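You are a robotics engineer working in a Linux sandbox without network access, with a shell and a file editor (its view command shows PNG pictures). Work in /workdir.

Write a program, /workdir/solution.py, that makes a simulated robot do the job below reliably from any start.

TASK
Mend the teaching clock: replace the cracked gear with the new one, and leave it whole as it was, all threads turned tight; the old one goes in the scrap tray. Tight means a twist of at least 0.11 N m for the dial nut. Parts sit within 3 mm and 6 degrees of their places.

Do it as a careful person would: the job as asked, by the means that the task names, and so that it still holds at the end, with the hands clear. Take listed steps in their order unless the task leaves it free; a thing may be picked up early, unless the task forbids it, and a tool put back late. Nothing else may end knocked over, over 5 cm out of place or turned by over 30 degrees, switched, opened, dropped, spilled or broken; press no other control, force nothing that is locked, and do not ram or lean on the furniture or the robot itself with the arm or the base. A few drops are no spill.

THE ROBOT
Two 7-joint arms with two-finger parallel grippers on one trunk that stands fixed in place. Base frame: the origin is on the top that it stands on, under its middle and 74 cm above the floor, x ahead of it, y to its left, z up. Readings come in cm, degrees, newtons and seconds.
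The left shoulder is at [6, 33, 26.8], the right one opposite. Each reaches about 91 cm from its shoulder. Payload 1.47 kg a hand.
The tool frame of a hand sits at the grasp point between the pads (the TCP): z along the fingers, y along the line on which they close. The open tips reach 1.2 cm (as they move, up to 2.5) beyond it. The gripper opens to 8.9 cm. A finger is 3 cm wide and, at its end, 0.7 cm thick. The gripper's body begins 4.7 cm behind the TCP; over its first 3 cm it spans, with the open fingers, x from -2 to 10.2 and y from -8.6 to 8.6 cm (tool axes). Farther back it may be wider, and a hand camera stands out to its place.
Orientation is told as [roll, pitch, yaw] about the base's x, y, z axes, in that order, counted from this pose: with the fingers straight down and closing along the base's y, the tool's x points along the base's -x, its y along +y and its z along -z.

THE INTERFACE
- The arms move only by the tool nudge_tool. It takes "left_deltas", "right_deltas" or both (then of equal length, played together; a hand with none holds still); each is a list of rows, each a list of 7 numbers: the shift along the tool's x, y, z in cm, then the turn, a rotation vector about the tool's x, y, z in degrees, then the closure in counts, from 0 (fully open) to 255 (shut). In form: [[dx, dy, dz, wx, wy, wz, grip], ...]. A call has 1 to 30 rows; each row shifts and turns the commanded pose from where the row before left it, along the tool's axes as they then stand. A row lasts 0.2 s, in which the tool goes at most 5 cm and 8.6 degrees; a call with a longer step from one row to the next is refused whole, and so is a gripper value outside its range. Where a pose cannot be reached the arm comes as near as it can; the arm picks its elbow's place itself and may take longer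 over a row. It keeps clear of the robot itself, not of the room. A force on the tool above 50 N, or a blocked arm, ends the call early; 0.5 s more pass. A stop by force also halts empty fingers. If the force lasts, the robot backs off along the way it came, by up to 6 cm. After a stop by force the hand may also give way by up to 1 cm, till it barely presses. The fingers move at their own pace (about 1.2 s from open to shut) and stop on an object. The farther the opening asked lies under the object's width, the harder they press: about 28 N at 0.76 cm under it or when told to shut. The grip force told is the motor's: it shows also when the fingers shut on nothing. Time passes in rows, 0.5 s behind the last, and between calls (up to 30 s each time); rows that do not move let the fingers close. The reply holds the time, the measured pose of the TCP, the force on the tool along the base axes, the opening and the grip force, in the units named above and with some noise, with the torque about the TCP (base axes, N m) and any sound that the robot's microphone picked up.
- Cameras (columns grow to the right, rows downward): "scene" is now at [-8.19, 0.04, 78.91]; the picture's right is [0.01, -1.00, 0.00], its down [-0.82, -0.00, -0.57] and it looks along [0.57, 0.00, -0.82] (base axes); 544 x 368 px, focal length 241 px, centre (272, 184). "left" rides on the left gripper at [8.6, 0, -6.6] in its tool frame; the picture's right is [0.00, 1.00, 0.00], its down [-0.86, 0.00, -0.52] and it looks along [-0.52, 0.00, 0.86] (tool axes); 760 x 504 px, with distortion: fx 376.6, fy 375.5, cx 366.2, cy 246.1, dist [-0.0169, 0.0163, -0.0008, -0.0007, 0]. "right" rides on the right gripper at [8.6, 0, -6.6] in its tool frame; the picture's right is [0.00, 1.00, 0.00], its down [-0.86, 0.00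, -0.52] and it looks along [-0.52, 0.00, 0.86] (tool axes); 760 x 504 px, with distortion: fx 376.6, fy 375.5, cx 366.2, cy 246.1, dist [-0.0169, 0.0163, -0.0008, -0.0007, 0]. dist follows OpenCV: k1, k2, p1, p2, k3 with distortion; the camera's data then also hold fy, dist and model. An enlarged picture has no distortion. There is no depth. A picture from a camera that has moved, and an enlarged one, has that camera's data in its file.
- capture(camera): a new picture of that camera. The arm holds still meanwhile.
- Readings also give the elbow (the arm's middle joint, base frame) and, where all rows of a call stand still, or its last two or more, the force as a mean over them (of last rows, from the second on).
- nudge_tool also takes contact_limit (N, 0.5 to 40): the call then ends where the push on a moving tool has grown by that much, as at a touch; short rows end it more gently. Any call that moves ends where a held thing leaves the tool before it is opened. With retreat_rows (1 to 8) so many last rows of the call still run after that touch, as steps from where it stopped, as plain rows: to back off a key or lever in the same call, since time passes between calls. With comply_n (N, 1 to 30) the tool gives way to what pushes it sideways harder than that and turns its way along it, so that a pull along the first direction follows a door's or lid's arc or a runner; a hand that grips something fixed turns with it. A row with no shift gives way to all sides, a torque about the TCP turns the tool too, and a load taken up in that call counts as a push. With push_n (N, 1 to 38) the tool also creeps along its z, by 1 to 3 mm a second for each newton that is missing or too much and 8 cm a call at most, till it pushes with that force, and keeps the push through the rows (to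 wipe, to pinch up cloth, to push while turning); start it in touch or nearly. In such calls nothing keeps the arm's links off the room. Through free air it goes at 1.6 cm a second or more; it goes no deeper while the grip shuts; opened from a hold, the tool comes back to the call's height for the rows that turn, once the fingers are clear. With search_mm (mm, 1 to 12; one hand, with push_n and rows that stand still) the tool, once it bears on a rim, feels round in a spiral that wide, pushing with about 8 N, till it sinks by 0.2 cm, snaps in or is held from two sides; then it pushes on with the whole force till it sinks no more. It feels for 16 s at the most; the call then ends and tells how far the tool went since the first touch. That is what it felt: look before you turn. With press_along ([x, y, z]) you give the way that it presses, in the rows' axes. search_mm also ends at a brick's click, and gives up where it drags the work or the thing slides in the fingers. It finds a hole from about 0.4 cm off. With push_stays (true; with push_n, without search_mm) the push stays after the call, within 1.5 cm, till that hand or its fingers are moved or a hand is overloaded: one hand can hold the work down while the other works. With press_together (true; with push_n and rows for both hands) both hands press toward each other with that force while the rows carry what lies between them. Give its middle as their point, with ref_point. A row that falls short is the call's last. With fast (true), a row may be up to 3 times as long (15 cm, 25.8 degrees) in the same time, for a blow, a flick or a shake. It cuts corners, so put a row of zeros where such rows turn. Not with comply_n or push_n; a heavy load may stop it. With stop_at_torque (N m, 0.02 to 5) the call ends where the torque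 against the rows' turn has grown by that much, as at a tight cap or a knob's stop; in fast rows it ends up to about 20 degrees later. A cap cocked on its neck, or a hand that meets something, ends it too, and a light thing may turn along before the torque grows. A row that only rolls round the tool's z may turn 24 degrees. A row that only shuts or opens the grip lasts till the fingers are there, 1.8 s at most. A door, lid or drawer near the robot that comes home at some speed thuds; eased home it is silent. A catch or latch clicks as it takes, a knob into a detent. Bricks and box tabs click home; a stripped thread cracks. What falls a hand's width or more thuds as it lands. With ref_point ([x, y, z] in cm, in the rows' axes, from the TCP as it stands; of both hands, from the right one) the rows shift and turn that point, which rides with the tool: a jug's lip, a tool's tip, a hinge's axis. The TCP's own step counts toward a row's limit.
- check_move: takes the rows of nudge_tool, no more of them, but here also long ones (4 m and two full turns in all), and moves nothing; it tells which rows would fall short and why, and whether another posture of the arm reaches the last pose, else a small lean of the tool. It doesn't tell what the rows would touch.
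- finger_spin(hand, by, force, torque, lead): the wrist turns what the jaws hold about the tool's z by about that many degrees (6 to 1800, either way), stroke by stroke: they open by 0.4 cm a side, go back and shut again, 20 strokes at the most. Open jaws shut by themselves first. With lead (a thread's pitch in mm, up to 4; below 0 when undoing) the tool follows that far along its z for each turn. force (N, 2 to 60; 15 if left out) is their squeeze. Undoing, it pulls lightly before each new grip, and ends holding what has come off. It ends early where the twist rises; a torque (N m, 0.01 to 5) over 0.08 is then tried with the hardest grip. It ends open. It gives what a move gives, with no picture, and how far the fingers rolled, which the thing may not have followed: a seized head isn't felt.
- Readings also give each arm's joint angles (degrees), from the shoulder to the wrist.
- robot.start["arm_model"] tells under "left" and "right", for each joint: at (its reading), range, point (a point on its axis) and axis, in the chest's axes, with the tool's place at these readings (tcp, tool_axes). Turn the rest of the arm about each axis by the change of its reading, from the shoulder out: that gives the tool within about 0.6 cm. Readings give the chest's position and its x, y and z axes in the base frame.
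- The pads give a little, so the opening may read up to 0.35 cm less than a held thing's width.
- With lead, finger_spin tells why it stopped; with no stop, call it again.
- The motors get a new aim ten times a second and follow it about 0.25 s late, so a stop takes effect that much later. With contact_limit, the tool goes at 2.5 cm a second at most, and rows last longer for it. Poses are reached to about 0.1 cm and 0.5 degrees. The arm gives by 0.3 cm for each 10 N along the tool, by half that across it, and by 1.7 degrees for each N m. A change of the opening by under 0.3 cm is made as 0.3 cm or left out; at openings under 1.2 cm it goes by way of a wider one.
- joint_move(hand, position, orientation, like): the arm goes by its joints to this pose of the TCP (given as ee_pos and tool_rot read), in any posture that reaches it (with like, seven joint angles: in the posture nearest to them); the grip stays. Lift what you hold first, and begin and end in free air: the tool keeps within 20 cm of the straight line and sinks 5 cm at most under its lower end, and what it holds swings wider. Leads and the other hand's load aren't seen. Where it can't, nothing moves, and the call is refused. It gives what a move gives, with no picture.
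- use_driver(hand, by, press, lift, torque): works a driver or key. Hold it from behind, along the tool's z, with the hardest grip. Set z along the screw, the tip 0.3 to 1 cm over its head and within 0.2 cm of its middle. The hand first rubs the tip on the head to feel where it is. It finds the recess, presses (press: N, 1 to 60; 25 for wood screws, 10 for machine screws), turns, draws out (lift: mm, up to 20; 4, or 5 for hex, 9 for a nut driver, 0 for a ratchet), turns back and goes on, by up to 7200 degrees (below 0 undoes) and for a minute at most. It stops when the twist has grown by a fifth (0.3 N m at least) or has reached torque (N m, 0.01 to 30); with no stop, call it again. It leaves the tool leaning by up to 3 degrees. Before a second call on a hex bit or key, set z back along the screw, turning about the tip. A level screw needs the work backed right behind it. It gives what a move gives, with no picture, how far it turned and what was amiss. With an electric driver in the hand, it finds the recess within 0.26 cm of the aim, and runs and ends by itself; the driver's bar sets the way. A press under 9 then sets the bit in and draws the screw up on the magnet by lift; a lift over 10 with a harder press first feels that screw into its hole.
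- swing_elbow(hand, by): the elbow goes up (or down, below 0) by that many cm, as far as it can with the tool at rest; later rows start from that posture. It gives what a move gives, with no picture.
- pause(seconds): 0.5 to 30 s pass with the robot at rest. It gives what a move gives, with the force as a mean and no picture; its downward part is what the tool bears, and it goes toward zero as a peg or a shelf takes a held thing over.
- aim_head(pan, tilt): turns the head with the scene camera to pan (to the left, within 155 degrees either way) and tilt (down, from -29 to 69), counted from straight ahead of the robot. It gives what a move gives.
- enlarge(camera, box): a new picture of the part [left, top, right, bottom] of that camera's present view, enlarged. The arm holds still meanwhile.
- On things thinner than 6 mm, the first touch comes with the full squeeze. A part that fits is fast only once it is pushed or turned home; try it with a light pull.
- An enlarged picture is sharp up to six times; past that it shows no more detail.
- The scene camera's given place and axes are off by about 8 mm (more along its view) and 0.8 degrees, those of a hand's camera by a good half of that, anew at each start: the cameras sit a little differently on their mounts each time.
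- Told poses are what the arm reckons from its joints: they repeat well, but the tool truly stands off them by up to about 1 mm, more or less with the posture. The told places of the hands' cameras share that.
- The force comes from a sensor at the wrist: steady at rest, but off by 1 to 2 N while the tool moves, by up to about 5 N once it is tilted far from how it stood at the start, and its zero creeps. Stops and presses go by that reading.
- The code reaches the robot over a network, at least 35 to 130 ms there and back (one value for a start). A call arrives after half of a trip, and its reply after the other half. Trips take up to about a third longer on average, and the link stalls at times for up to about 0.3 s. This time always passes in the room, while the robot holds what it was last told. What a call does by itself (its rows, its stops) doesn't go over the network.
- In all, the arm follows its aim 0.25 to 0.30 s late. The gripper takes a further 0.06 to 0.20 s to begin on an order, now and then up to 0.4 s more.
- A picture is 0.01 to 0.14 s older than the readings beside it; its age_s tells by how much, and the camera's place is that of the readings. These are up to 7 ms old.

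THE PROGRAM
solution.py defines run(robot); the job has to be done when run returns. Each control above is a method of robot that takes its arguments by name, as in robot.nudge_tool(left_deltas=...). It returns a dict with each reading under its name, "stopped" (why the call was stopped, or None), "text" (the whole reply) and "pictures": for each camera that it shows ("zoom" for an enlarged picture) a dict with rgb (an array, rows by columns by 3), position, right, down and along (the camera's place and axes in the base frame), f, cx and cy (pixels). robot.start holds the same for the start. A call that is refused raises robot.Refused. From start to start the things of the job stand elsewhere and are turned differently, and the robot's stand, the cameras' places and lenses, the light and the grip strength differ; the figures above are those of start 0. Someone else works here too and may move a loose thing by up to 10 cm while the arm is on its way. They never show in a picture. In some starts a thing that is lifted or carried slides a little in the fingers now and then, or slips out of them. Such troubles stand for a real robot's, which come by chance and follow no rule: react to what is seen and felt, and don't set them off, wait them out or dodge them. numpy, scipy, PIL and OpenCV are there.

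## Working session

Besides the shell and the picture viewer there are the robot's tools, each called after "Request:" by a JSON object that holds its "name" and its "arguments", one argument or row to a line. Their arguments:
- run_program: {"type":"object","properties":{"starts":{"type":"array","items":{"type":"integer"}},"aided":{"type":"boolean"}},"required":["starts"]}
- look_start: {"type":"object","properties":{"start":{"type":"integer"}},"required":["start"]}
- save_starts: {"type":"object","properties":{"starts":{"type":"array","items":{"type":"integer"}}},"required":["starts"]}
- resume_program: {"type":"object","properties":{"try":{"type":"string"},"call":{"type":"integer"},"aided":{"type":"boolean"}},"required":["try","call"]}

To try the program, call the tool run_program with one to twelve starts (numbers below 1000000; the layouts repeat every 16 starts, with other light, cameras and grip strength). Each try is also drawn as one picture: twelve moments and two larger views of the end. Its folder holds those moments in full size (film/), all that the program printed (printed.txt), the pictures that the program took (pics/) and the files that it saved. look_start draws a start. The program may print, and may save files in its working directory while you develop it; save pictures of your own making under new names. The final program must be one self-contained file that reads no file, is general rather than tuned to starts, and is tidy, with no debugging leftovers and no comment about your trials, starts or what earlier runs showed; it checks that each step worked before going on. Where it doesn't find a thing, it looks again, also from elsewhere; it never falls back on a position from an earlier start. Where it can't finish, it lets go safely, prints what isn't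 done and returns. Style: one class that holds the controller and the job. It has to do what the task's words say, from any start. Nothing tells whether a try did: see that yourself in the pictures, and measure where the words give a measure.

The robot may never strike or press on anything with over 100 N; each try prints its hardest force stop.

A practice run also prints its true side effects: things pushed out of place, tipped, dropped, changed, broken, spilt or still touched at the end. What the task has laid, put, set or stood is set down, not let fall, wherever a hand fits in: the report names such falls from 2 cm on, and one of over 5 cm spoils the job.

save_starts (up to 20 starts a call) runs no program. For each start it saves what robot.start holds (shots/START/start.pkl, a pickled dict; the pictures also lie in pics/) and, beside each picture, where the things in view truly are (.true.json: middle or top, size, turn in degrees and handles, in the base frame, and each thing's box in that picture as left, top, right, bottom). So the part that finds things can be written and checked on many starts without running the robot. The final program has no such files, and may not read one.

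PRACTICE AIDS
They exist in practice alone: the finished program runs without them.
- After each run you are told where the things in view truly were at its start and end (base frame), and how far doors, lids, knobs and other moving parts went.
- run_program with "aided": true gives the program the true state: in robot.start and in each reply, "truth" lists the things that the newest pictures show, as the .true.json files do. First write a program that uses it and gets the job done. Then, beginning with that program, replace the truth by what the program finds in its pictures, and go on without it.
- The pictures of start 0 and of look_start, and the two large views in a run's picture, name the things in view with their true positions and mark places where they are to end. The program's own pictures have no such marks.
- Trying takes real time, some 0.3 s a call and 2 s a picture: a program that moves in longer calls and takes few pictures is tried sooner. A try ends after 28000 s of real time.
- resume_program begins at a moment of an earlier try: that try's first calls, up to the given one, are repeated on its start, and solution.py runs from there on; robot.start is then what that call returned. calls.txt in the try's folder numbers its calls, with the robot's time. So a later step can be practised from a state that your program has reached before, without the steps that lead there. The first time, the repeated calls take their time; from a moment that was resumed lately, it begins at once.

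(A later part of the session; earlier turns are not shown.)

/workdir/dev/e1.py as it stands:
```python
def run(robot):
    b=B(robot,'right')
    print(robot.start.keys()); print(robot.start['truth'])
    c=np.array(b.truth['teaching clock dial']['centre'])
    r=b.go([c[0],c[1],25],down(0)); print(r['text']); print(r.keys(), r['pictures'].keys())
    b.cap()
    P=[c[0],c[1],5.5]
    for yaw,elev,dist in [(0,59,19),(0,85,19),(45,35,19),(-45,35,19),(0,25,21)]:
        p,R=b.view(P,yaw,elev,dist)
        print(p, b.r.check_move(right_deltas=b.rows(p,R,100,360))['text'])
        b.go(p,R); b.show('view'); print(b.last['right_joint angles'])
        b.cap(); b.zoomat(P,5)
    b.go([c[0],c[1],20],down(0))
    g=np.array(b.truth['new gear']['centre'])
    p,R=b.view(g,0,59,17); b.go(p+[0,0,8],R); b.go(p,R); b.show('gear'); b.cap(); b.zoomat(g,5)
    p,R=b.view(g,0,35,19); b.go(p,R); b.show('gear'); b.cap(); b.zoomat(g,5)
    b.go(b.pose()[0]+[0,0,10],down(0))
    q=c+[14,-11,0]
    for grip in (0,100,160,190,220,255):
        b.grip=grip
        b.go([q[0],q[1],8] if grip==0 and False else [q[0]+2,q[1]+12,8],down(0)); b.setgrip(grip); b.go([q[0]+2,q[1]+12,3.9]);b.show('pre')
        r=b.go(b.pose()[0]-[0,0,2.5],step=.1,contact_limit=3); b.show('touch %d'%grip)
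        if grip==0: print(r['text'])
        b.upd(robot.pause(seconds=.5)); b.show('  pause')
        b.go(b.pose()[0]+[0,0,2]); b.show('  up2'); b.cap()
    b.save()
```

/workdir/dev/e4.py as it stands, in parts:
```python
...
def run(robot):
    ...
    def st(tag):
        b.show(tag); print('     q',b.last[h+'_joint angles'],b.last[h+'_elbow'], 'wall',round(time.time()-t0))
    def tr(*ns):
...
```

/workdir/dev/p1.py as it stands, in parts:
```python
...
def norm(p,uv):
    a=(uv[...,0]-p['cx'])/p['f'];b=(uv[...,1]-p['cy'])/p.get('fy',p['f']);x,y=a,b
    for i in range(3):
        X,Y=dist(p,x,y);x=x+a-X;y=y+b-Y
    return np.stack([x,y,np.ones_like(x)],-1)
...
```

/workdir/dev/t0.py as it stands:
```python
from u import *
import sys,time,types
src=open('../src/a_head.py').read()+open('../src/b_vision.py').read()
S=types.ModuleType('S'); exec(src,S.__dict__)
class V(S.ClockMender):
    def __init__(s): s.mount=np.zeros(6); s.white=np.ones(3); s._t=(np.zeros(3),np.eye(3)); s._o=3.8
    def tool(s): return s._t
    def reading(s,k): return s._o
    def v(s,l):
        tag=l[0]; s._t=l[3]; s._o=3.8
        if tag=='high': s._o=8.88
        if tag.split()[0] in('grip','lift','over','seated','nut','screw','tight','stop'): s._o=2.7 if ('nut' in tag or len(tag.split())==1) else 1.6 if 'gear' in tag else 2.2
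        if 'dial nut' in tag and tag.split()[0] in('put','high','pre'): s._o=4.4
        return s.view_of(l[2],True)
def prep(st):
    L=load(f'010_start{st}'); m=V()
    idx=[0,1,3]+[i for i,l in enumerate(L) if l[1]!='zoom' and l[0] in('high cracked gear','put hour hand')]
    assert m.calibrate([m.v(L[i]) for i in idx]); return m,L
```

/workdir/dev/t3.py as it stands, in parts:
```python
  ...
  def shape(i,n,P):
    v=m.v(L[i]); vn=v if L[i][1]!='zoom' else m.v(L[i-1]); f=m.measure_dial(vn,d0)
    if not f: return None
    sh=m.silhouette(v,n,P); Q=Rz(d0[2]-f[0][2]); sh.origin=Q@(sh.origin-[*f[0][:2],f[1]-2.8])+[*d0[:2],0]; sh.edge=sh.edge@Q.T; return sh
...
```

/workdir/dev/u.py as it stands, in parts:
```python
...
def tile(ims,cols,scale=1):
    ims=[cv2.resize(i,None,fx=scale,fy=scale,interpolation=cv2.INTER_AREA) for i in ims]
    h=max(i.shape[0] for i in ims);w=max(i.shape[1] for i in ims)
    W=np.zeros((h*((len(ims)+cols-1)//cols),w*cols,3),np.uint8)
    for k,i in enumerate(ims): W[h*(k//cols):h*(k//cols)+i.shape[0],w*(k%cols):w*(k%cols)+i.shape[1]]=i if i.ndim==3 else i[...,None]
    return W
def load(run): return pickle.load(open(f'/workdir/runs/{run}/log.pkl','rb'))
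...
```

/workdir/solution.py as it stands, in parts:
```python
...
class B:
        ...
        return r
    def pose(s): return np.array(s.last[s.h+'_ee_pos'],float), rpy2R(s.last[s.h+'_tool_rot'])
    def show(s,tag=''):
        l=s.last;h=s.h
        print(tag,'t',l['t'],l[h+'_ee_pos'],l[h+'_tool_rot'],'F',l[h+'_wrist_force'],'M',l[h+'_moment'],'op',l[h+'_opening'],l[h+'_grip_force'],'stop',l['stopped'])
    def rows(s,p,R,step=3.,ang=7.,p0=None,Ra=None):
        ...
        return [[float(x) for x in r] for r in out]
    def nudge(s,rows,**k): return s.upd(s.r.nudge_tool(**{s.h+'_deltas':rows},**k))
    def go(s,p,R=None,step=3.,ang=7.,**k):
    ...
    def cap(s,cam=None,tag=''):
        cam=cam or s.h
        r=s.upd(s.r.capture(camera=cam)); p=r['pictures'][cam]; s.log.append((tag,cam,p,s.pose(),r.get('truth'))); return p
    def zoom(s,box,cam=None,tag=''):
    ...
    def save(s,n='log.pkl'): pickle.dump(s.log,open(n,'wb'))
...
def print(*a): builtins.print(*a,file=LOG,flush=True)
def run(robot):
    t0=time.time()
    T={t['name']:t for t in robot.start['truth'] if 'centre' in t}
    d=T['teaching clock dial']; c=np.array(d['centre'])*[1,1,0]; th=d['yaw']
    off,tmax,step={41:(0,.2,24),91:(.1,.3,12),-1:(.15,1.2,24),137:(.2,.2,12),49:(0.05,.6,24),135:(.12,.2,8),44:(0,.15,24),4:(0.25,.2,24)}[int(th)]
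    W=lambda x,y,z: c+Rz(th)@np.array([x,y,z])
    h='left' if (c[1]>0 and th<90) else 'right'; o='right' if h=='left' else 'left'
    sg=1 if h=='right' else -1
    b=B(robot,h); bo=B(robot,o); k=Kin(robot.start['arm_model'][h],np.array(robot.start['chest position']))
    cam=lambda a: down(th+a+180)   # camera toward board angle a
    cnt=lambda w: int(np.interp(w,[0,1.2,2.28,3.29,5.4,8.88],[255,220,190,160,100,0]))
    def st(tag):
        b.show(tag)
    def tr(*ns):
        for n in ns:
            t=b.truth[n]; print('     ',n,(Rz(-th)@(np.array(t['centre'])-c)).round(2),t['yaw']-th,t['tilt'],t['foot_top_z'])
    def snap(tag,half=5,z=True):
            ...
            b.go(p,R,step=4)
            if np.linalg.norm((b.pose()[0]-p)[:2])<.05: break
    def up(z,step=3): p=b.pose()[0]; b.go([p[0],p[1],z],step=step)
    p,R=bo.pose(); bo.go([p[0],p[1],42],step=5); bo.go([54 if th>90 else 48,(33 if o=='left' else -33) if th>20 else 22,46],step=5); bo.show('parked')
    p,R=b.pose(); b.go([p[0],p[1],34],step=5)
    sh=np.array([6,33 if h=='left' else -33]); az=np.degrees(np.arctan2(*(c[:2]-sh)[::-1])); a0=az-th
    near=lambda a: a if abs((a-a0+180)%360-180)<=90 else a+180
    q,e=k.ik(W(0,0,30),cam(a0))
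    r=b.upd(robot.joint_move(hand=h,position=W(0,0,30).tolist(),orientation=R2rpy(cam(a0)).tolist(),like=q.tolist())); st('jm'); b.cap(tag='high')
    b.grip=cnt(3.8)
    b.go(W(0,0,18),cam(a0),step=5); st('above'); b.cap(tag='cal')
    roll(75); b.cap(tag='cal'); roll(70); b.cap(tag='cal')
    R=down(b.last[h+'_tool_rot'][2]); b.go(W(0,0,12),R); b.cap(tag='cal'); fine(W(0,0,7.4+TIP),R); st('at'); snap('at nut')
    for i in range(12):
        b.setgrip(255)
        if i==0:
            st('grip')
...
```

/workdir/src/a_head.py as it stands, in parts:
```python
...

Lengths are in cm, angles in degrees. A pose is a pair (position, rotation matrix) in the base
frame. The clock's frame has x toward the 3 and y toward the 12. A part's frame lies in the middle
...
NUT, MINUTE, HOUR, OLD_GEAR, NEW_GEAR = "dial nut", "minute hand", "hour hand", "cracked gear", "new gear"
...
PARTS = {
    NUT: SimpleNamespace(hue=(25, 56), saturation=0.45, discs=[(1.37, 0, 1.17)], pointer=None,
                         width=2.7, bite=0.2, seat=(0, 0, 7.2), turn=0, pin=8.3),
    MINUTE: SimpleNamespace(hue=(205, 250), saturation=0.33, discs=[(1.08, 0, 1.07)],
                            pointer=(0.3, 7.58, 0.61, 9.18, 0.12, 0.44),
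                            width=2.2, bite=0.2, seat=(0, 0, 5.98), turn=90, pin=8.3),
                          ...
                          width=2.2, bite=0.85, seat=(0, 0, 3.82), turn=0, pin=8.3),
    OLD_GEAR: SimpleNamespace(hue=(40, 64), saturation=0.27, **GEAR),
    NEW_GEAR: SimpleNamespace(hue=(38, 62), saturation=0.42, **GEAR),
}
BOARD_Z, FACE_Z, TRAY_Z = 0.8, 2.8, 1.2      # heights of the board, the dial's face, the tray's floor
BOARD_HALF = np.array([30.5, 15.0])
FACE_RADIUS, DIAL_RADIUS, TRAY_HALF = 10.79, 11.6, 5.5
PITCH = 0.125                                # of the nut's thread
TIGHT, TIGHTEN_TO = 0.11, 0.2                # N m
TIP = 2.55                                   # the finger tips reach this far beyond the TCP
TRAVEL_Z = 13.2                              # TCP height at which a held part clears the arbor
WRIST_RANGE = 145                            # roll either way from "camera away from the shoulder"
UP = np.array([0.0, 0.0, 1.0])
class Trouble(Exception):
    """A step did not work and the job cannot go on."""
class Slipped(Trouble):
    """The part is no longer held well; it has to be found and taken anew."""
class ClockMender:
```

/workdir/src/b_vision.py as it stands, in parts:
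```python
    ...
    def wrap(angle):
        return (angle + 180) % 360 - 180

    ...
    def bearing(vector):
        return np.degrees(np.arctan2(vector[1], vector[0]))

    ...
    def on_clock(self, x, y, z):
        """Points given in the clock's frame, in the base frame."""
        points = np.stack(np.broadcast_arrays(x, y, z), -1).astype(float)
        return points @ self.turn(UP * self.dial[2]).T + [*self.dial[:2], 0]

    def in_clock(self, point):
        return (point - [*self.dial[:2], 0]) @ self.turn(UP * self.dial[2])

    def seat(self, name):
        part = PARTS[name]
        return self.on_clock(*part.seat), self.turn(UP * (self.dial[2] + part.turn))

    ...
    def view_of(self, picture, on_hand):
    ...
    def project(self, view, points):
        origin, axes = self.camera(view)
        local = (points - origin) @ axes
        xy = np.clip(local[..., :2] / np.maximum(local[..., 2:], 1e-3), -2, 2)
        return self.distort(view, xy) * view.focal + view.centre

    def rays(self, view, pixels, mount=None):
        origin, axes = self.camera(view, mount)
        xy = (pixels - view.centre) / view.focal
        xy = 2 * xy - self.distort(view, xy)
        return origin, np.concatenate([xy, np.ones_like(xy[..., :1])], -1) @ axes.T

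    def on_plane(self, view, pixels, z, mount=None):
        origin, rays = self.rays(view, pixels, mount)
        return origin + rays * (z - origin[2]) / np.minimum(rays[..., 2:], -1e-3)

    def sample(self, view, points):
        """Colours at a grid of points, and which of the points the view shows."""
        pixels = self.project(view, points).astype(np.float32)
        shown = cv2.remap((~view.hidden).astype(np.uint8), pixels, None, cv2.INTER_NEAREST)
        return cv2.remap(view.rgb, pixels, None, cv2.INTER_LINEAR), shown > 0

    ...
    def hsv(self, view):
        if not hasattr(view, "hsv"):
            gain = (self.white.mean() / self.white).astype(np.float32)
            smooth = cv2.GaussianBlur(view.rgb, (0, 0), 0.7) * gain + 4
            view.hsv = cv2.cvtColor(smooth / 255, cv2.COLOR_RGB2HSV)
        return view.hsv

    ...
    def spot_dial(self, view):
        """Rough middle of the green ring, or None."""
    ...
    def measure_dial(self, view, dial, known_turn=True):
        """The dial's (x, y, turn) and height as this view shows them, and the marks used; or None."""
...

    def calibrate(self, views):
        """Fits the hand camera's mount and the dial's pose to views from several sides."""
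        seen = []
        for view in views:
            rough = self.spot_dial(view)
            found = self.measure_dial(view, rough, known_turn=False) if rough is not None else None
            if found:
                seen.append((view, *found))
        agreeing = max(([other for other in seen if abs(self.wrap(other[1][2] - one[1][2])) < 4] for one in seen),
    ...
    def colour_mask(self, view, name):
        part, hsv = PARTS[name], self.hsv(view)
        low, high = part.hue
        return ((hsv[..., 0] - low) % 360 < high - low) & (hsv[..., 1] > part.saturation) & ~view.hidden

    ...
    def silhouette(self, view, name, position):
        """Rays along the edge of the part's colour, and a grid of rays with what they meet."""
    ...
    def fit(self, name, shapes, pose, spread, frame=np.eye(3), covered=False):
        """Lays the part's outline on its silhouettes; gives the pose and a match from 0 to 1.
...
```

```bash
cd /workdir/src; cat > a_head2.py <<'E'
    def __init__(self, robot):
        self.robot = robot
        self.state = robot.start
        self.hand = "right"
        self.grip = 0
        self.mount = np.zeros(6)             # error of the hand camera's place and axes
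        self.white = np.ones(3)              # colour of the dial's face
        self.dial = None                     # x, y and turn of the dial
        self.tray = None
        self.bare = None                     # points of the board, and their distance from anything on it
        self.poses = {}                      # where each part was seen last
        self.stack = [OLD_GEAR, HOUR, MINUTE, NUT]     # what sits on the clock, from below
        self.misfits = set()                 # parts on the clock that do not sit right
        self.strays = set()                  # parts that got away and lie nobody knows how
        self.held = None
        self.hold = None                     # pose of the held part in the tool's frame
        self.scrapped = False
        self.twist = 0.0

E
cat > c_find.py <<'E'
    def blobs(self, view, name):
        """Patches of the part's colour and size: the pixels of their thickest and their farthest point."""
        part, mask = PARTS[name], self.colour_mask(view, name).astype(np.uint8)
        mask = cv2.morphologyEx(mask, cv2.MORPH_OPEN, np.ones((3, 3)))
        count, labels, stats, _ = cv2.connectedComponentsWithStats(mask)
        found = []
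        for label in np.nonzero(stats[:, cv2.CC_STAT_AREA] > 40)[0]:
            if label == 0:
                continue
            patch = (labels == label).astype(np.uint8)
            shade = np.median(self.hsv(view)[patch > 0, 1])
            outline = max(cv2.findContours(patch, cv2.RETR_EXTERNAL, cv2.CHAIN_APPROX_NONE)[0], key=len)
            depth = cv2.distanceTransform(cv2.fillPoly(patch, [outline], 1), cv2.DIST_L2, 5)
            middle = np.argwhere(depth > 0.92 * depth.max()).mean(0)[::-1]
            spot = self.on_plane(view, middle, FACE_Z - 1)
            size = depth.max() * np.linalg.norm(spot - view.origin) / view.focal[0] / part.discs[0][0]
            x, y, _ = self.in_clock(spot)
            if 0.4 < size < 1.7 and part.shade[0] < shade < part.shade[1] and abs(x) < 48 and -28 < y < 21:
                far = outline[np.linalg.norm(outline[:, 0] - middle, axis=1).argmax(), 0]
                found.append(SimpleNamespace(middle=middle, far=far.astype(float), spot=spot, misfit=abs(np.log(size))))
        return sorted(found, key=lambda blob: blob.misfit)

    def look_for(self, name, view, pose, spread, covered=False):
        """Fits a part that ought to lie near the given pose."""
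        shapes = [self.silhouette(view, name, pose[0])]
        best = pose, 0.0
        for turn in (0, -7, 7, -16, 16) if PARTS[name].pointer else (0,):
            result = self.fit(name, shapes, (pose[0], self.turn(UP * turn) @ pose[1]), spread, covered=covered)
            best = max(best, result, key=lambda found: found[1])
            if best[1] > 0.87:
                break
        return best

    def crossing(self, views, pixels):
        """The point nearest to the rays through one pixel of each view."""
        left, right = np.zeros((3, 3)), np.zeros(3)
        for view, pixel in zip(views, pixels):
            origin, ray = self.rays(view, pixel)
            across = np.eye(3) - np.outer(ray, ray) / (ray @ ray)
            left, right = left + across, right + across @ origin
        return np.linalg.lstsq(left, right, rcond=None)[0]

    def any_pose(self, name, views, spot):
        """Pose of a part that lies near the spot in whatever way, from views from several sides."""
        seen = [(view, min(self.blobs(view, name), key=lambda blob: np.linalg.norm(blob.spot - spot), default=None))
                for view in views]
        seen = [(view, blob) for view, blob in seen if blob and np.linalg.norm(blob.spot - spot) < 7]
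        if len(seen) < 2:
            return None, 0.0
        views, blobs = zip(*seen)
        middle = self.crossing(views, [blob.middle for blob in blobs])
        shapes = [self.silhouette(view, name, middle) for view in views]
        if PARTS[name].pointer:
            tips = [self.crossing(views, [blob.far for blob in blobs])]
            tips += [self.on_plane(view, blob.far, middle[2]) for view, blob in seen]
            lines = []
            for line in [(tip - middle) / (np.linalg.norm(tip - middle) + 1e-9) for tip in tips]:
                if all(line @ other < 0.97 for other in lines):
                    lines.append(line)
        else:
            lines = [self.turn(UP * (self.dial[2] + angle))[:, 0] for angle in (0, 60, 120)]
        results = []
        for number, line in enumerate(lines):
            level = self.turn(UP * self.bearing(line)) @ self.turn([0, -np.degrees(np.arcsin(line[2])), 0])
            for roll in (0, 180, 35, -35, 145, -145, 90):
                if number == 0 or PARTS[name].pointer or roll % 180:
                    axes = level @ self.turn([roll, 0, 0])
                    start = middle - axes[:, 2] * PARTS[name].discs[0][2] / 2, axes
                    results.append(self.fit(name, shapes, start, [1, 1, 1, 25, 25, 25], covered=True))
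        return max(results, key=lambda found: found[1] - 0.004 * (found[0][1][2, 2] < 0))

    def board_grid(self, step, half):
        x, y = np.meshgrid(*[np.arange(-reach, reach + step / 2, step) for reach in half])
        return x, y

    def find_tray(self, views):
        """Middle of the black tray, or None."""
        x, y = self.board_grid(0.25, BOARD_HALF + 12)
        points, votes, count = self.on_clock(x, y, 1.9), np.zeros(x.shape), np.zeros(x.shape)
        for view in views:
            colours, shown = self.sample(view, points)
            votes += np.where((colours / self.white).max(-1) < 0.33, 1, -1) * shown
            count += shown
        dark = votes / np.maximum(count, 1)
        size = abs(np.mgrid[-30:31, -30:31]).max(0) * 0.25
        inside, around = (size < TRAY_HALF) & (size > 3.3), size > TRAY_HALF + 0.3
        score = cv2.filter2D(dark, -1, inside / inside.sum() - around / around.sum(), borderType=cv2.BORDER_CONSTANT)
        score[(abs(x) > BOARD_HALF[0] + 6) | (abs(y) > BOARD_HALF[1] + 5)] = 0
        best = np.unravel_index(score.argmax(), score.shape)
        return self.on_clock(x[best], y[best], TRAY_Z) if score[best] > 0.7 else None

    def map_board(self, views):
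        """Notes how much bare board there is around each of its points."""
        x, y = self.board_grid(0.2, BOARD_HALF)
        points, votes = self.on_clock(x, y, BOARD_Z), np.zeros(x.shape)
        for view in views:
            colours, shown = self.sample(view, points)
            colours = colours / self.white
            tint = (colours[..., 0] - colours[..., 2]) / (colours.max(-1) + 0.02)
            bare = (tint > -0.35) & (tint < 0.06) & (colours.max(-1) > 0.3) & (colours.max(-1) < 0.8)
            votes += np.where(bare, 1, -0.9) * shown
        bare = np.pad((votes > 0) & (np.hypot(x, y) > DIAL_RADIUS), 1).astype(np.uint8)
        self.bare = points, 0.2 * cv2.distanceTransform(bare, cv2.DIST_L2, 5)[1:-1, 1:-1]

E
cat > d_motion.py <<'E'
    # ------------------------------------------------------------------ the arm

    def call(self, control, **arguments):
        reply = getattr(self.robot, control)(**arguments)
        if f"{self.hand}_ee_pos" in reply:
            self.state = reply
        return reply

    def reading(self, name):
        return self.state[f"{self.hand}_{name}"]

    def tool(self):
        axes = Rotation.from_euler("xyz", self.reading("tool_rot"), degrees=True).as_matrix()
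        return np.array(self.reading("ee_pos"), float), axes @ np.diag([-1.0, 1.0, -1.0])

    def shoulder(self, hand=None):
        return self.robot.start["chest position"] + np.array(self.robot.start["arm_model"][hand or self.hand]["point"][0])

    def facing(self, heading):
        """Tool axes with the fingers straight down and the camera on the side of that heading."""
        return self.turn(UP * heading) @ np.diag([1.0, -1.0, -1.0])

    def rolled(self, position, roll):
        """The upright tool pose at a position with the wrist rolled so far from the middle of its range."""
        return position, self.facing(self.bearing(position - self.shoulder()) + roll)

    def roll_of(self, pose):
        return self.wrap(self.bearing(pose[1][:, 1]) + 90 - self.bearing(pose[0] - self.shoulder()))

    def reaches(self, pose):
        wrist = np.linalg.norm((pose[0] - 26 * pose[1][:, 2] - self.shoulder())[:2])
        return 23.5 < wrist < 70.3 and abs(self.roll_of(pose)) < WRIST_RANGE + 15

    def play(self, rows, **options):
        """Plays rows of shifts and turns; tells whether a stop that was asked for ended them."""
        rows = [[*map(float, row), self.grip] for row in rows]
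        for first in range(0, len(rows), 30):
            stopped = self.call("nudge_tool", **{f"{self.hand}_deltas": rows[first:first + 30]}, **options)["stopped"]
            if self.held and ("held thing" in (stopped or "") or self.reading("opening") < 0.5):
                raise Slipped(f"the {self.held} slipped out of the fingers")
            if stopped and not options:
                raise Trouble(f"the arm was stopped: {stopped}")
            if stopped:
                return True
        return False

    def move(self, pose, step=3.0, **options):
        """Goes straight to a pose, rolling the way that the wrist allows."""
        start = self.tool()
        swing = self.wrap(self.bearing(pose[1][:, 1]) - self.bearing(start[1][:, 1]))
        if abs(swing) > 20:
            swing += 360 * np.round((self.roll_of(pose) - self.roll_of(start) - swing) / 360)
        lean = Rotation.from_matrix(start[1].T @ self.turn(-UP * swing) @ pose[1]).as_rotvec(degrees=True)
        shift = pose[0] - start[0]
        count = int(np.ceil(max(np.linalg.norm(shift) / step, (abs(swing) + np.linalg.norm(lean)) / 8.4, 1)))
        way = [self.turn(UP * swing * share) @ start[1] @ self.turn(lean * share) for share in np.linspace(0, 1, count + 1)]
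        return self.play([[*(shift / count) @ a, *Rotation.from_matrix(a.T @ b).as_rotvec(degrees=True)]
                          for a, b in zip(way, way[1:])], **options)

    def shift(self, offset, step=3.0, **options):
        position, axes = self.tool()
        return self.move((position + offset, axes), step, **options)

    def settle(self, pose):
        for _ in range(3):
            if np.linalg.norm((self.tool()[0] - pose[0]) * [1, 1, 0.3]) < 0.035 and np.allclose(self.tool()[1], pose[1], atol=0.008):
                return
            self.move(pose)

    def rise(self, height=TRAVEL_Z):
        gap = height - self.tool()[0][2]
        if gap > 0.3:
            self.shift(UP * gap)

    def travel(self, pose):
        """Goes to a pose by way of a height that clears the clock."""
        self.rise()
        position, axes = pose
        self.move((np.r_[position[:2], max(position[2], TRAVEL_Z)], axes))
        if position[2] < TRAVEL_Z - 0.1:
            self.move(pose)

    def stroke(self, angle, step=23.0, rise=0.0, **options):
        """Rolls the tool about its own axis; above zero is anticlockwise seen from above."""
        count = max(1, int(np.ceil(abs(angle) / step)))
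        return self.play([[0, 0, -rise / count, 0, 0, -angle / count]] * count, **options)

    def aim_jaws(self, opening):
        """Sets the opening that the next rows ask for."""
        self.grip = int(np.interp(opening, [0, 1.2, 2.28, 3.29, 5.4, 8.88], [255, 220, 190, 160, 100, 0]))

    def jaws(self, opening):
        self.aim_jaws(opening)
        self.play([np.zeros(6)])
        return self.reading("opening")

    def look(self):
        return self.view_of(self.call("capture", camera=self.hand)["pictures"][self.hand], True)

    def look_closely(self, view, camera, point, radius):
        """An enlarged picture of what lies within the radius around a point of that view."""
        size = np.array(view.rgb.shape[1::-1])
        half = np.clip(view.focal[0] * radius / ((point - view.origin) @ view.axes[:, 2]) / size[1], 0.09, 0.5) * size
        middle = np.clip(self.project(view, point), half, size - half)
        box = [int(value) for value in np.r_[middle - half, middle + half]]
        return self.view_of(self.call("enlarge", camera=camera, box=box)["pictures"]["zoom"], view.on_hand)

    # ------------------------------------------------------------------ getting to know the place

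    def find_clock(self):
        picture = self.state["pictures"]["scene"]
        for pan, tilt in ((0, 55), (-35, 50), (35, 50), (0, 35), (None, None)):
            view = self.view_of(picture, False)
            rough = self.spot_dial(view)
            if rough is not None:
                close = self.look_closely(view, "scene", np.r_[rough[:2], FACE_Z], 15)
                found = self.measure_dial(close, rough, known_turn=False)
                if found:
                    self.dial = found[0]
                    return
            if pan is None:
                raise Trouble("the clock's dial is nowhere to be seen")
            for self.hand in ("left", "right"):
                self.stand_aside(33)
            self.call("aim_head", pan=pan, tilt=tilt)
            picture = self.call("capture", camera="scene")["pictures"]["scene"]

    def stand_aside(self, distance):
        """Lifts the hand high and takes it that far to its own side."""
        axes = self.tool()[1]
        radius = np.linalg.norm((self.tool()[0] - self.shoulder())[:2])
        inward = (self.shoulder() - self.tool()[0]) * [1, 1, 0] * max(0, 1 - 50 / radius)
        self.move((np.r_[(self.tool()[0] + inward)[:2], 42], axes), 4.5)
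        self.move((np.array([50, np.sign(self.shoulder()[1]) * distance, 46]), axes), 4.5)

    def choose_arm(self):
        """Takes the arm that stays off the side of the 12, where the leaflet stands, if it reaches the whole board."""
        ends = self.on_clock([20, -24], [-7, 8], 0)
        reach = {hand: np.linalg.norm((ends - self.shoulder(hand))[:, :2], axis=1).max() for hand in ("left", "right")}
        working = min(reach, key=lambda hand: self.in_clock(self.shoulder(hand))[1])
        if reach[working] > 70:
            working = min(reach, key=reach.get)
        self.hand = "left" if working == "right" else "right"
        self.stand_aside(min(33, np.sign(self.shoulder()[1]) * self.dial[1] + 43))
        self.hand = working

    def survey(self):
        """Looks at the clock from several sides; calibrates the hand camera and finds the tray and the gear."""
        self.rise(36)
        position, axes = self.rolled(self.on_clock(0, 0, 35), 0)
        spin = self.robot.start["arm_model"][self.hand]["axis"][0][2]
        self.call("joint_move", hand=self.hand, position=position.tolist(),
                  orientation=Rotation.from_matrix(axes @ np.diag([-1.0, 1.0, -1.0])).as_euler("xyz", degrees=True).tolist(),
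                  like=[float(spin * self.bearing(position - self.shoulder())), 10, 0, 90, 0, 80, 0])
        self.aim_jaws(4)
        views = [self.look()]
        for stations in (((10, -2, 23, 110), (-10, -2, 23, -10), (0, 0, 16, -WRIST_RANGE)),
                         ((8, -6, 26, -70), (-8, -6, 26, 50), (0, -3, 20, WRIST_RANGE))):
            for *place, roll in stations:
                self.move(self.rolled(self.on_clock(*place), roll), 4)
                views.append(self.look())
            if self.calibrate(views):
                self.tray = self.find_tray(views)
                if self.tray is not None:
                    break
        if self.tray is None:
            raise Trouble("the dial or the scrap tray could not be made out")
        self.map_board(views)
        self.poses = {name: self.seat(name) for name in self.stack}
        gears = [blob for view in views for blob in self.blobs(view, NEW_GEAR)
                 if np.linalg.norm(self.in_clock(blob.spot)[:2]) > DIAL_RADIUS]
        if gears:
            spot = min(gears, key=lambda blob: blob.misfit).spot
            self.poses[NEW_GEAR] = np.r_[spot[:2], BOARD_Z], self.seat(NEW_GEAR)[1]
        else:
            self.poses[NEW_GEAR] = self.search(NEW_GEAR)

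    def follow_dial(self, view):
        found = self.measure_dial(view, self.dial)
        if found and len(found[2][0]) > 24:
            self.dial = found[0]

    def lookout(self, spot, height, roll):
        """A tool pose within reach from which the camera sees the spot."""
        position = np.r_[spot[:2], height]
        for _ in range(2):
            position = np.r_[spot[:2], height] + self.rolled(position, roll)[1][:, 0] * (height - 14) * 0.4
            x, y, _ = self.in_clock(position)
            out = self.on_clock(np.clip(x, -36, 24), min(y, 6), height) - self.shoulder() * [1, 1, 0]
            radius = np.hypot(*out[:2])
            position = np.r_[self.shoulder()[:2] + out[:2] * np.clip(radius, 26, 73 - 0.3 * height) / radius, height]
        return self.rolled(position, roll)

    def search(self, name):
        """Finds a part that is not where it was, and how it lies."""
        self.aim_jaws(8.8)
        last = self.poses.get(name, self.seat(name))[0]
        others = [pose[0] for other, pose in self.poses.items()
                  if other != name and other not in self.strays and PARTS[other].discs == PARTS[name].discs]
        tried = []
        for spot, height, roll in [(last, 22, 0), (last, 22, 120), (last, 22, -120)] + [
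                (self.on_clock(x, -4, 0), 30, roll) for x, roll in ((-20, -90), (-20, 90), (16, 90), (16, -90))]:
            self.travel(self.lookout(spot, height, roll))
            for blob in self.blobs(self.look(), name)[:3]:
                if any(np.linalg.norm((blob.spot - place)[:2]) < 2 for place in others + tried):
                    continue
                views = []
                for side in sorted((-110, 0, 110), key=lambda angle: abs(angle - roll - 1)):
                    self.travel(self.lookout(blob.spot, 16, side))
                    views.append(self.look())
                pose, match = self.any_pose(name, views, blob.spot)
                if match > 0.7:
                    self.strays.discard(name)
                    return pose
                tried.append(blob.spot)
        raise Trouble(f"the {name} is nowhere to be seen")

    # ------------------------------------------------------------------ taking and putting

    def obstacles(self, but=None):
        """What stands on the board, as upright cylinders (x, y, radius, top)."""
        things = [(*self.dial[:2], DIAL_RADIUS, FACE_Z), (*self.dial[:2], 0.4, PARTS[NUT].pin)]
        for along in np.linspace(-1, 1, 9):
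            for x, y in ((along, -1), (along, 1), (-1, along), (1, along)):
                things.append((*self.on_clock(*self.in_clock(self.tray) + 5.2 * np.array([x, y, 0]))[:2], 0.6, 3.0))
        for name, (position, axes) in self.poses.items():
            part = PARTS[name]
            if name != but and name not in self.strays:
                things += [(*position[:2], radius, position[2] + top) for radius, _, top in part.discs]
                for x in np.arange(2, part.pointer[3], 1.0) if part.pointer else ():
                    things.append((*(position + axes[:, 0] * x)[:2], 0.6, position[2] + part.pointer[5]))
        return np.array(things)

    def crowding(self, pose, opening, obstacles):
        """How deep the open gripper would get into the things around it and toward the leaflet."""
        inner = opening / 2
        points = [(x, side * y, z) for side in (-1, 1) for x in np.linspace(-1.5, 1.5, 5)
                  for y, z in ((inner, TIP), (inner + 0.8, TIP), (inner + 1.45, TIP - 1.75), (inner + 2.3, TIP - 4.1))]
        points += [(x, y, -4.7) for x in (-2, 4, 10.2) for y in (-7, -3, 0, 3, 7)]
        points = pose[0] + np.array(points) @ pose[1].T
        sideways = obstacles[:, 2] + 0.3 - np.linalg.norm(points[:, None, :2] - obstacles[:, :2], axis=2)
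        depth = np.minimum(sideways, obstacles[:, 3] + 0.05 - points[:, 2:]).max(1)
        return max(depth.max(), BOARD_Z + 0.05 - points[:, 2].min(), 0.2 * (self.in_clock(points)[:, 1].max() - 18), 0)

    def holding_pose(self, goal, hold):
        """The tool pose that puts a part so held at the goal."""
        axes = goal[1] @ hold[1].T
        return goal[0] - axes @ hold[0], axes

    def grasp(self, name, pose, heading, lean):
        """The hold on a part with the camera toward a heading of the part's frame and the tool leaning so far."""
        part = PARTS[name]
        axes = self.facing(heading) @ self.turn([0, lean, 0])
        tips = UP * (part.bite + 1.5 * abs(np.sin(np.radians(lean))))
        return (axes[:, 2] * TIP - tips) @ axes, axes.T

    def plan_grasp(self, name, pose, goal):
        """The hold that is clear and within reach here and, if it can be, at the goal."""
        part, obstacles, choices = PARTS[name], self.obstacles(name), []
        for heading in (0, 180, -15, 15, 165, 195) if part.pointer else range(0, 360, 15):
            for lean in (0, -6, 6, -12, 12, -20, 20):
                hold = self.grasp(name, pose, heading, lean)
                here, there = self.holding_pose(pose, hold), self.holding_pose(goal, hold)
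                cost = (abs(lean) + 60 * self.crowding(here, part.width + 1.4, obstacles)
                        + 20 * self.crowding(there, part.width + 1.4, obstacles) + 50 * (not self.reaches(there))
                        + abs(self.roll_of(here) - self.roll_of(self.tool())) / 100
                        + (part.pointer is not None) * (4 * (heading > 90) + 8 * (heading % 180 > 0)))
                if self.reaches(here):
                    choices.append((cost, hold))
        if not choices:
            raise Trouble(f"the {name} lies out of reach")
        return min(choices, key=lambda choice: choice[0])[1]

    def approach(self, name, goal):
        """Hovers over the part and looks at it; gives the hold planned for it."""
        part = PARTS[name]
        for _ in range(5):
            if name in self.strays:
                self.poses[name] = self.search(name)
            pose = self.poses[name]
            if self.tilt(pose[1][:, 2]) > 45:
                raise Trouble(f"the {name} lies overturned")
            hold = self.plan_grasp(name, pose, goal)
            position, axes = self.holding_pose(pose, hold)
            self.aim_jaws(part.width + 1.4)
            self.travel((position + pose[1][:, 2] * 2.8, axes))
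            view = self.look()
            if name in self.stack:
                self.follow_dial(view)
                found, match = self.inspect(name, view)
            else:
                found, match = self.look_for(name, view, pose, [0.6, 0.6, 0.04, 2, 2, 6], covered=True)
            if match > (0.45 if name in self.stack else 0.75):
                self.poses[name] = found
                if np.linalg.norm(found[0] - pose[0]) < 1 and abs(self.wrap(self.bearing(found[1][:, 0]) - self.bearing(pose[1][:, 0]))) < 25:
                    return hold
            else:
                self.strays.add(name)
        raise Trouble(f"the {name} could not be approached")

    def close_on(self, name, hold):
        """Goes down around the part and shuts the jaws; tells whether they hold it."""
        pose = self.holding_pose(self.poses[name], hold)
        self.settle((pose[0] + self.poses[name][1][:, 2] * 2.4, pose[1]))
        self.move(pose, 0.4, contact_limit=6)
        if np.linalg.norm(self.tool()[0] - pose[0]) < 0.4 and abs(self.jaws(0) - PARTS[name].width) < 0.35:
            position, axes = self.tool()
            self.held, self.hold = name, ((self.poses[name][0] - position) @ axes * [1, 0, 1], hold[1])
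            return True
        self.let_go(PARTS[name].width + 1.4)
        return False

    def let_go(self, opening=None):
        opening = opening or self.reading("opening") + 1.3
        self.held = None
        self.jaws(opening)
        self.shift(-2.8 * self.tool()[1][:, 2], 1.5)

    def lift(self):
        """Draws the held part straight up, off its pin if it sits on one."""
        name = self.held
        clear = self.tool()[0][2] + (PARTS[name].pin - PARTS[name].seat[2] + 0.4 if name in self.stack else 1.2)
        for _ in range(5):
            if not self.shift(UP * max(clear - self.tool()[0][2], 0.1), 0.4, contact_limit=7):
                break
        else:
            self.let_go()
            raise Slipped(f"the {name} does not come free")
        if name in self.stack:
            self.stack.remove(name)
            self.misfits.discard(name)
        self.rise()

    def take(self, name, goal):
        for _ in range(4):
            if self.close_on(name, self.approach(name, goal)):
                return self.lift()
        raise Trouble(f"the {name} could not be gripped")

    def held_pose(self):
        position, axes = self.tool()
        return position + axes @ self.hold[0], axes @ self.hold[1]

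    def check_hold(self):
        """Measures how the part sits in the fingers now; gives the view."""
        name, view = self.held, self.look()
        pose, (position, axes) = self.held_pose(), self.tool()
        close = self.look_closely(view, self.hand, pose[0], max(PARTS[name].discs[0][0], 2.2))
        shapes = [self.silhouette(picture, name, pose[0]) for picture in (view, close)]
        best = pose, 0.0
        for slide, turn in ((0, 0), (0, 8), (0, -8), (0.7, 0), (0.4, 16), (0.4, -16)):
            start = pose[0] + axes[:, 2] * slide, self.turn(pose[1][:, 2] * turn * bool(PARTS[name].pointer)) @ pose[1]
            best = max(best, self.fit(name, shapes, start, [0.2, 0.08, 0.3, 1.5, 5, 8], axes), key=lambda found: found[1])
            if best[1] > 0.9:
                break
        if best[1] > 0.65:
            self.hold = (best[0][0] - position) @ axes, axes.T @ best[0][1]
        return view, best[1] > 0.65

    def lower(self, goal):
        """Sets the held part down at the goal; tells whether it came to rest there."""
        position, axes = self.holding_pose(goal, self.hold)
        self.move((np.r_[position[:2], self.tool()[0][2]], axes))
        self.move((position + UP * 3.2, axes))
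        if not self.move((position + UP * 0.7, axes), 0.4, contact_limit=5):
            self.move((position - UP * 0.6, axes), 0.12, contact_limit=3)
        if self.held_pose()[0][2] > goal[0][2] + 1.1:
            self.rise()
            return False
        name, self.poses[self.held] = self.held, (np.r_[self.held_pose()[0][:2], goal[0][2]], goal[1])
        self.let_go()
        pose, match = self.look_for(name, self.look(), self.poses[name], [0.6, 0.6, 0.04, 2, 2, 6])
        if match < 0.7:
            self.strays.add(name)
        else:
            self.poses[name] = pose
        return True

    def free_place(self, name, taken=()):
        """A pose on the bare board, close to the dial, with room for the part and the fingers."""
        part, axes = PARTS[name], self.seat(name)[1]
        points, room = self.bare
        room = room.copy()
        for x, y, radius, _ in [*self.obstacles(name), *[(*place[:2], 1.5, 0) for place in taken]]:
            room = np.minimum(room, np.hypot(points[..., 0] - x, points[..., 1] - y) - radius)
        lack = np.maximum(4.6 - room, 0)
        for x in np.arange(3, part.pointer[3] + 1, 1.0) if part.pointer else ():
            columns, rows = np.round(self.turn(UP * part.turn)[:2, 0] * x / 0.2).astype(int)
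            lack = np.maximum(lack, 1.8 - np.roll(room, (-rows, -columns), (0, 1)))
        local, reach = self.in_clock(points), np.linalg.norm((points - self.shoulder())[..., :2], axis=-1)
        cost = (20 * lack + np.hypot(local[..., 0], local[..., 1]) + 2 * np.maximum(local[..., 1] - 2, 0)
                + 5 * np.maximum(abs(reach - 47) - 19, 0))
        return points[np.unravel_index(cost.argmin(), cost.shape)], axes

    def park(self):
        """Lays the held part on the bare board."""
        taken = []
        for _ in range(4):
            position, axes = self.free_place(self.held, taken)
            axes = self.reachable_turn(position, axes)
            self.travel((np.r_[position[:2], TRAVEL_Z], self.holding_pose((position, axes), self.hold)[1]))
            self.check_hold()
            if self.lower((position, axes)):
                return
            taken.append(position)
        raise Trouble(f"there is no room to put the {self.held} down")

    def reachable_turn(self, position, axes):
        """The part's axes, turned no more than the wrist needs to put it there; a round part stays as it is."""
        if not PARTS[self.held].pointer:
            axes = self.turn(UP * self.bearing(self.held_pose()[1][:, 0]))
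        obstacles = self.obstacles(self.held)

        def cost(turn):
            pose = self.holding_pose((position, self.turn(UP * turn) @ axes), self.hold)
            return abs(turn) + 999 * (not self.reaches(pose)) + 100 * self.crowding(pose, 3.5, obstacles)

        return self.turn(UP * min(range(-180, 180, 10), key=cost)) @ axes

    def scrap(self):
        """Lays the held gear in the tray."""
        for height in (TRAVEL_Z, 24, 24):
            axes = self.reachable_turn(self.tray, None)
            position, tool_axes = self.holding_pose((self.tray, axes), self.hold)
            self.travel((np.r_[position[:2], height], tool_axes))
            tray = self.find_tray([self.check_hold()[0]])
            if tray is None:
                continue
            self.tray = tray
            if self.lower((tray, self.reachable_turn(tray, None))):
                offset = self.in_clock(self.poses[OLD_GEAR][0]) - self.in_clock(tray)
                self.scrapped = OLD_GEAR not in self.strays and np.hypot(*offset[:2]) < 2
                return
        raise Trouble("the cracked gear could not be laid in the tray")

    # ------------------------------------------------------------------ work on the clock

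    def inspect(self, name, view):
        """Pose of a part that ought to sit on its pin."""
        position, axes = self.seat(name)
        axes = self.turn(UP * self.bearing(self.poses[name][1][:, 0])) if PARTS[name].pointer else axes
        axes = axes @ self.turn([0, 4 * (name == MINUTE), 0])
        spread = [0.04, 0.04, 0.4, 1.5, 1.5, 8]
        best = self.look_for(name, view, (position, axes), spread, covered=True)
        if best[1] < 0.7:
            others = [(position + UP * height, axes) for height in (0.8, 1.6)]
            for blob in self.blobs(view, name)[:1] if PARTS[name].pointer else ():
                heading = self.bearing(self.on_plane(view, blob.far, position[2] + PARTS[name].pointer[5]) - position)
                others.append((position, self.turn(UP * heading)))
            for pose in others:
                best = max(best, self.look_for(name, view, pose, spread, covered=True), key=lambda found: found[1] - 0.05 * (found is not best))
        return best

    def check_clock(self):
        """Looks at the parts on the clock and notes those that do not sit right."""
        view = self.look()
        self.follow_dial(view)
        for name in self.stack:
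            (position, axes), match = self.inspect(name, view)
            place, upright = self.seat(name)
            turn = self.wrap(self.bearing(axes[:, 0]) - self.bearing(upright[:, 0])) if PARTS[name].pointer else 0
            if match > 0.5:
                self.poses[name] = position, axes
            if name == self.stack[-1] and (match < 0.5 or abs(position[2] - place[2]) > 0.27) or match > 0.5 and abs(turn) > 3.5:
                self.misfits.add(name)

    def line_up(self, goal):
        """Brings the held part's bore right over its pin; tells whether the hold allows it."""
        name = self.held
        for _ in range(3):
            view, seen = self.check_hold()
            self.follow_dial(view)
            position = np.r_[self.seat(name)[0][:2], PARTS[name].pin + 0.25]
            pose = self.holding_pose((position, goal), self.hold)
            if not seen or not self.reaches(pose) or self.tilt(-pose[1][:, 2]) > 25:
                return False
            near = np.linalg.norm(pose[0] - self.tool()[0]) < 0.4
            self.settle((np.r_[pose[0][:2], max(pose[0][2], self.tool()[0][2] - 0.3)], pose[1]) if not near else pose)
            self.settle(pose)
            if near:
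                break
        return True

    def slide_on(self, name):
        """Slides the held gear or hand down its pin onto its seat."""
        part, (place, upright) = PARTS[name], self.seat(name)
        position, axes = self.holding_pose((place, upright), self.hold)
        if not self.reaches((position, axes)):
            return False
        self.travel((np.r_[position[:2], TRAVEL_Z], axes))
        away = self.turn(UP * self.dial[2])[:, 1] * (-1 if name == NEW_GEAR else 1)
        on_pin, misses = False, 0
        for attempt in range(9):
            if not on_pin and not self.line_up(upright):
                return False
            self.shift(UP * (place[2] - 0.3 - self.held_pose()[0][2]), 0.16, contact_limit=4)
            height = self.held_pose()[0][2]
            if height < place[2] + 0.25:
                return True
            if height > part.pin - 0.3 and misses >= 2 or on_pin and attempt > 4:
                self.play([np.zeros(6)] * 3, push_n=7, search_mm=3)
            elif on_pin:
                self.shift(UP * 0.1 + away * 0.07)
            on_pin = self.held_pose()[0][2] < part.pin - 0.3
            if not on_pin:
                misses += 1
                self.shift(UP * 0.35)
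        return False

    def regrip_nut(self, roll, height):
        """Opens the fingers, rolls the wrist back and grips the nut anew, the tips at that height."""
        self.held = None
        self.jaws(4.0)
        self.stroke(roll - self.roll_of(self.tool()))
        self.move(self.rolled(self.on_clock(0, 0, height + TIP), roll))
        if abs(self.jaws(0) - PARTS[NUT].width) > 0.35:
            raise Slipped("the nut is not on the arbor")

    def nut_is_free(self):
        """Pulls lightly at the gripped nut."""
        start = self.tool()[0][2]
        for needed in (0.1, 0.28):
            self.play([[0, 0, -0.11, 0, 0, 0]] * 2)
            if self.tool()[0][2] - start < needed:
                return False
        return True

    def unscrew(self):
        """Turns the nut off the arbor and lifts it."""
        self.aim_jaws(4.0)
        self.travel(self.rolled(self.on_clock(0, 0, TRAVEL_Z), -WRIST_RANGE))
        view = self.look()
        self.follow_dial(view)
        (position, _), match = self.inspect(NUT, view)
        if match < 0.6:
            raise Trouble("the nut is not to be seen on the arbor")
        bottom = max(position[2], PARTS[NUT].seat[2])
        pose = self.rolled(self.on_clock(0, 0, bottom + 0.2 + TIP), -WRIST_RANGE)
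        self.settle((pose[0] + UP * 2.6, pose[1]))
        self.move(pose, 0.4, contact_limit=6)
        self.twist, rise = 0.0, PITCH * 2 * WRIST_RANGE / 360
        for _ in range(14):
            self.regrip_nut(-WRIST_RANGE, min(bottom, 7.95) + 0.15)
            self.stroke(2 * WRIST_RANGE, rise=rise)
            bottom += rise
            if self.nut_is_free():
                self.held, self.hold = NUT, self.grasp(NUT, None, 0, 0)
                return self.lift()
        raise Trouble("the nut does not come off")

    def screw_on(self):
        """Starts the held nut on the arbor and turns it down until it bears."""
        place, axes = self.rolled(self.seat(NUT)[0], WRIST_RANGE)
        heading = self.bearing(axes[:, 1]) - self.bearing(self.holding_pose((place, np.eye(3)), self.hold)[1][:, 1])
        upright = self.turn(UP * heading)
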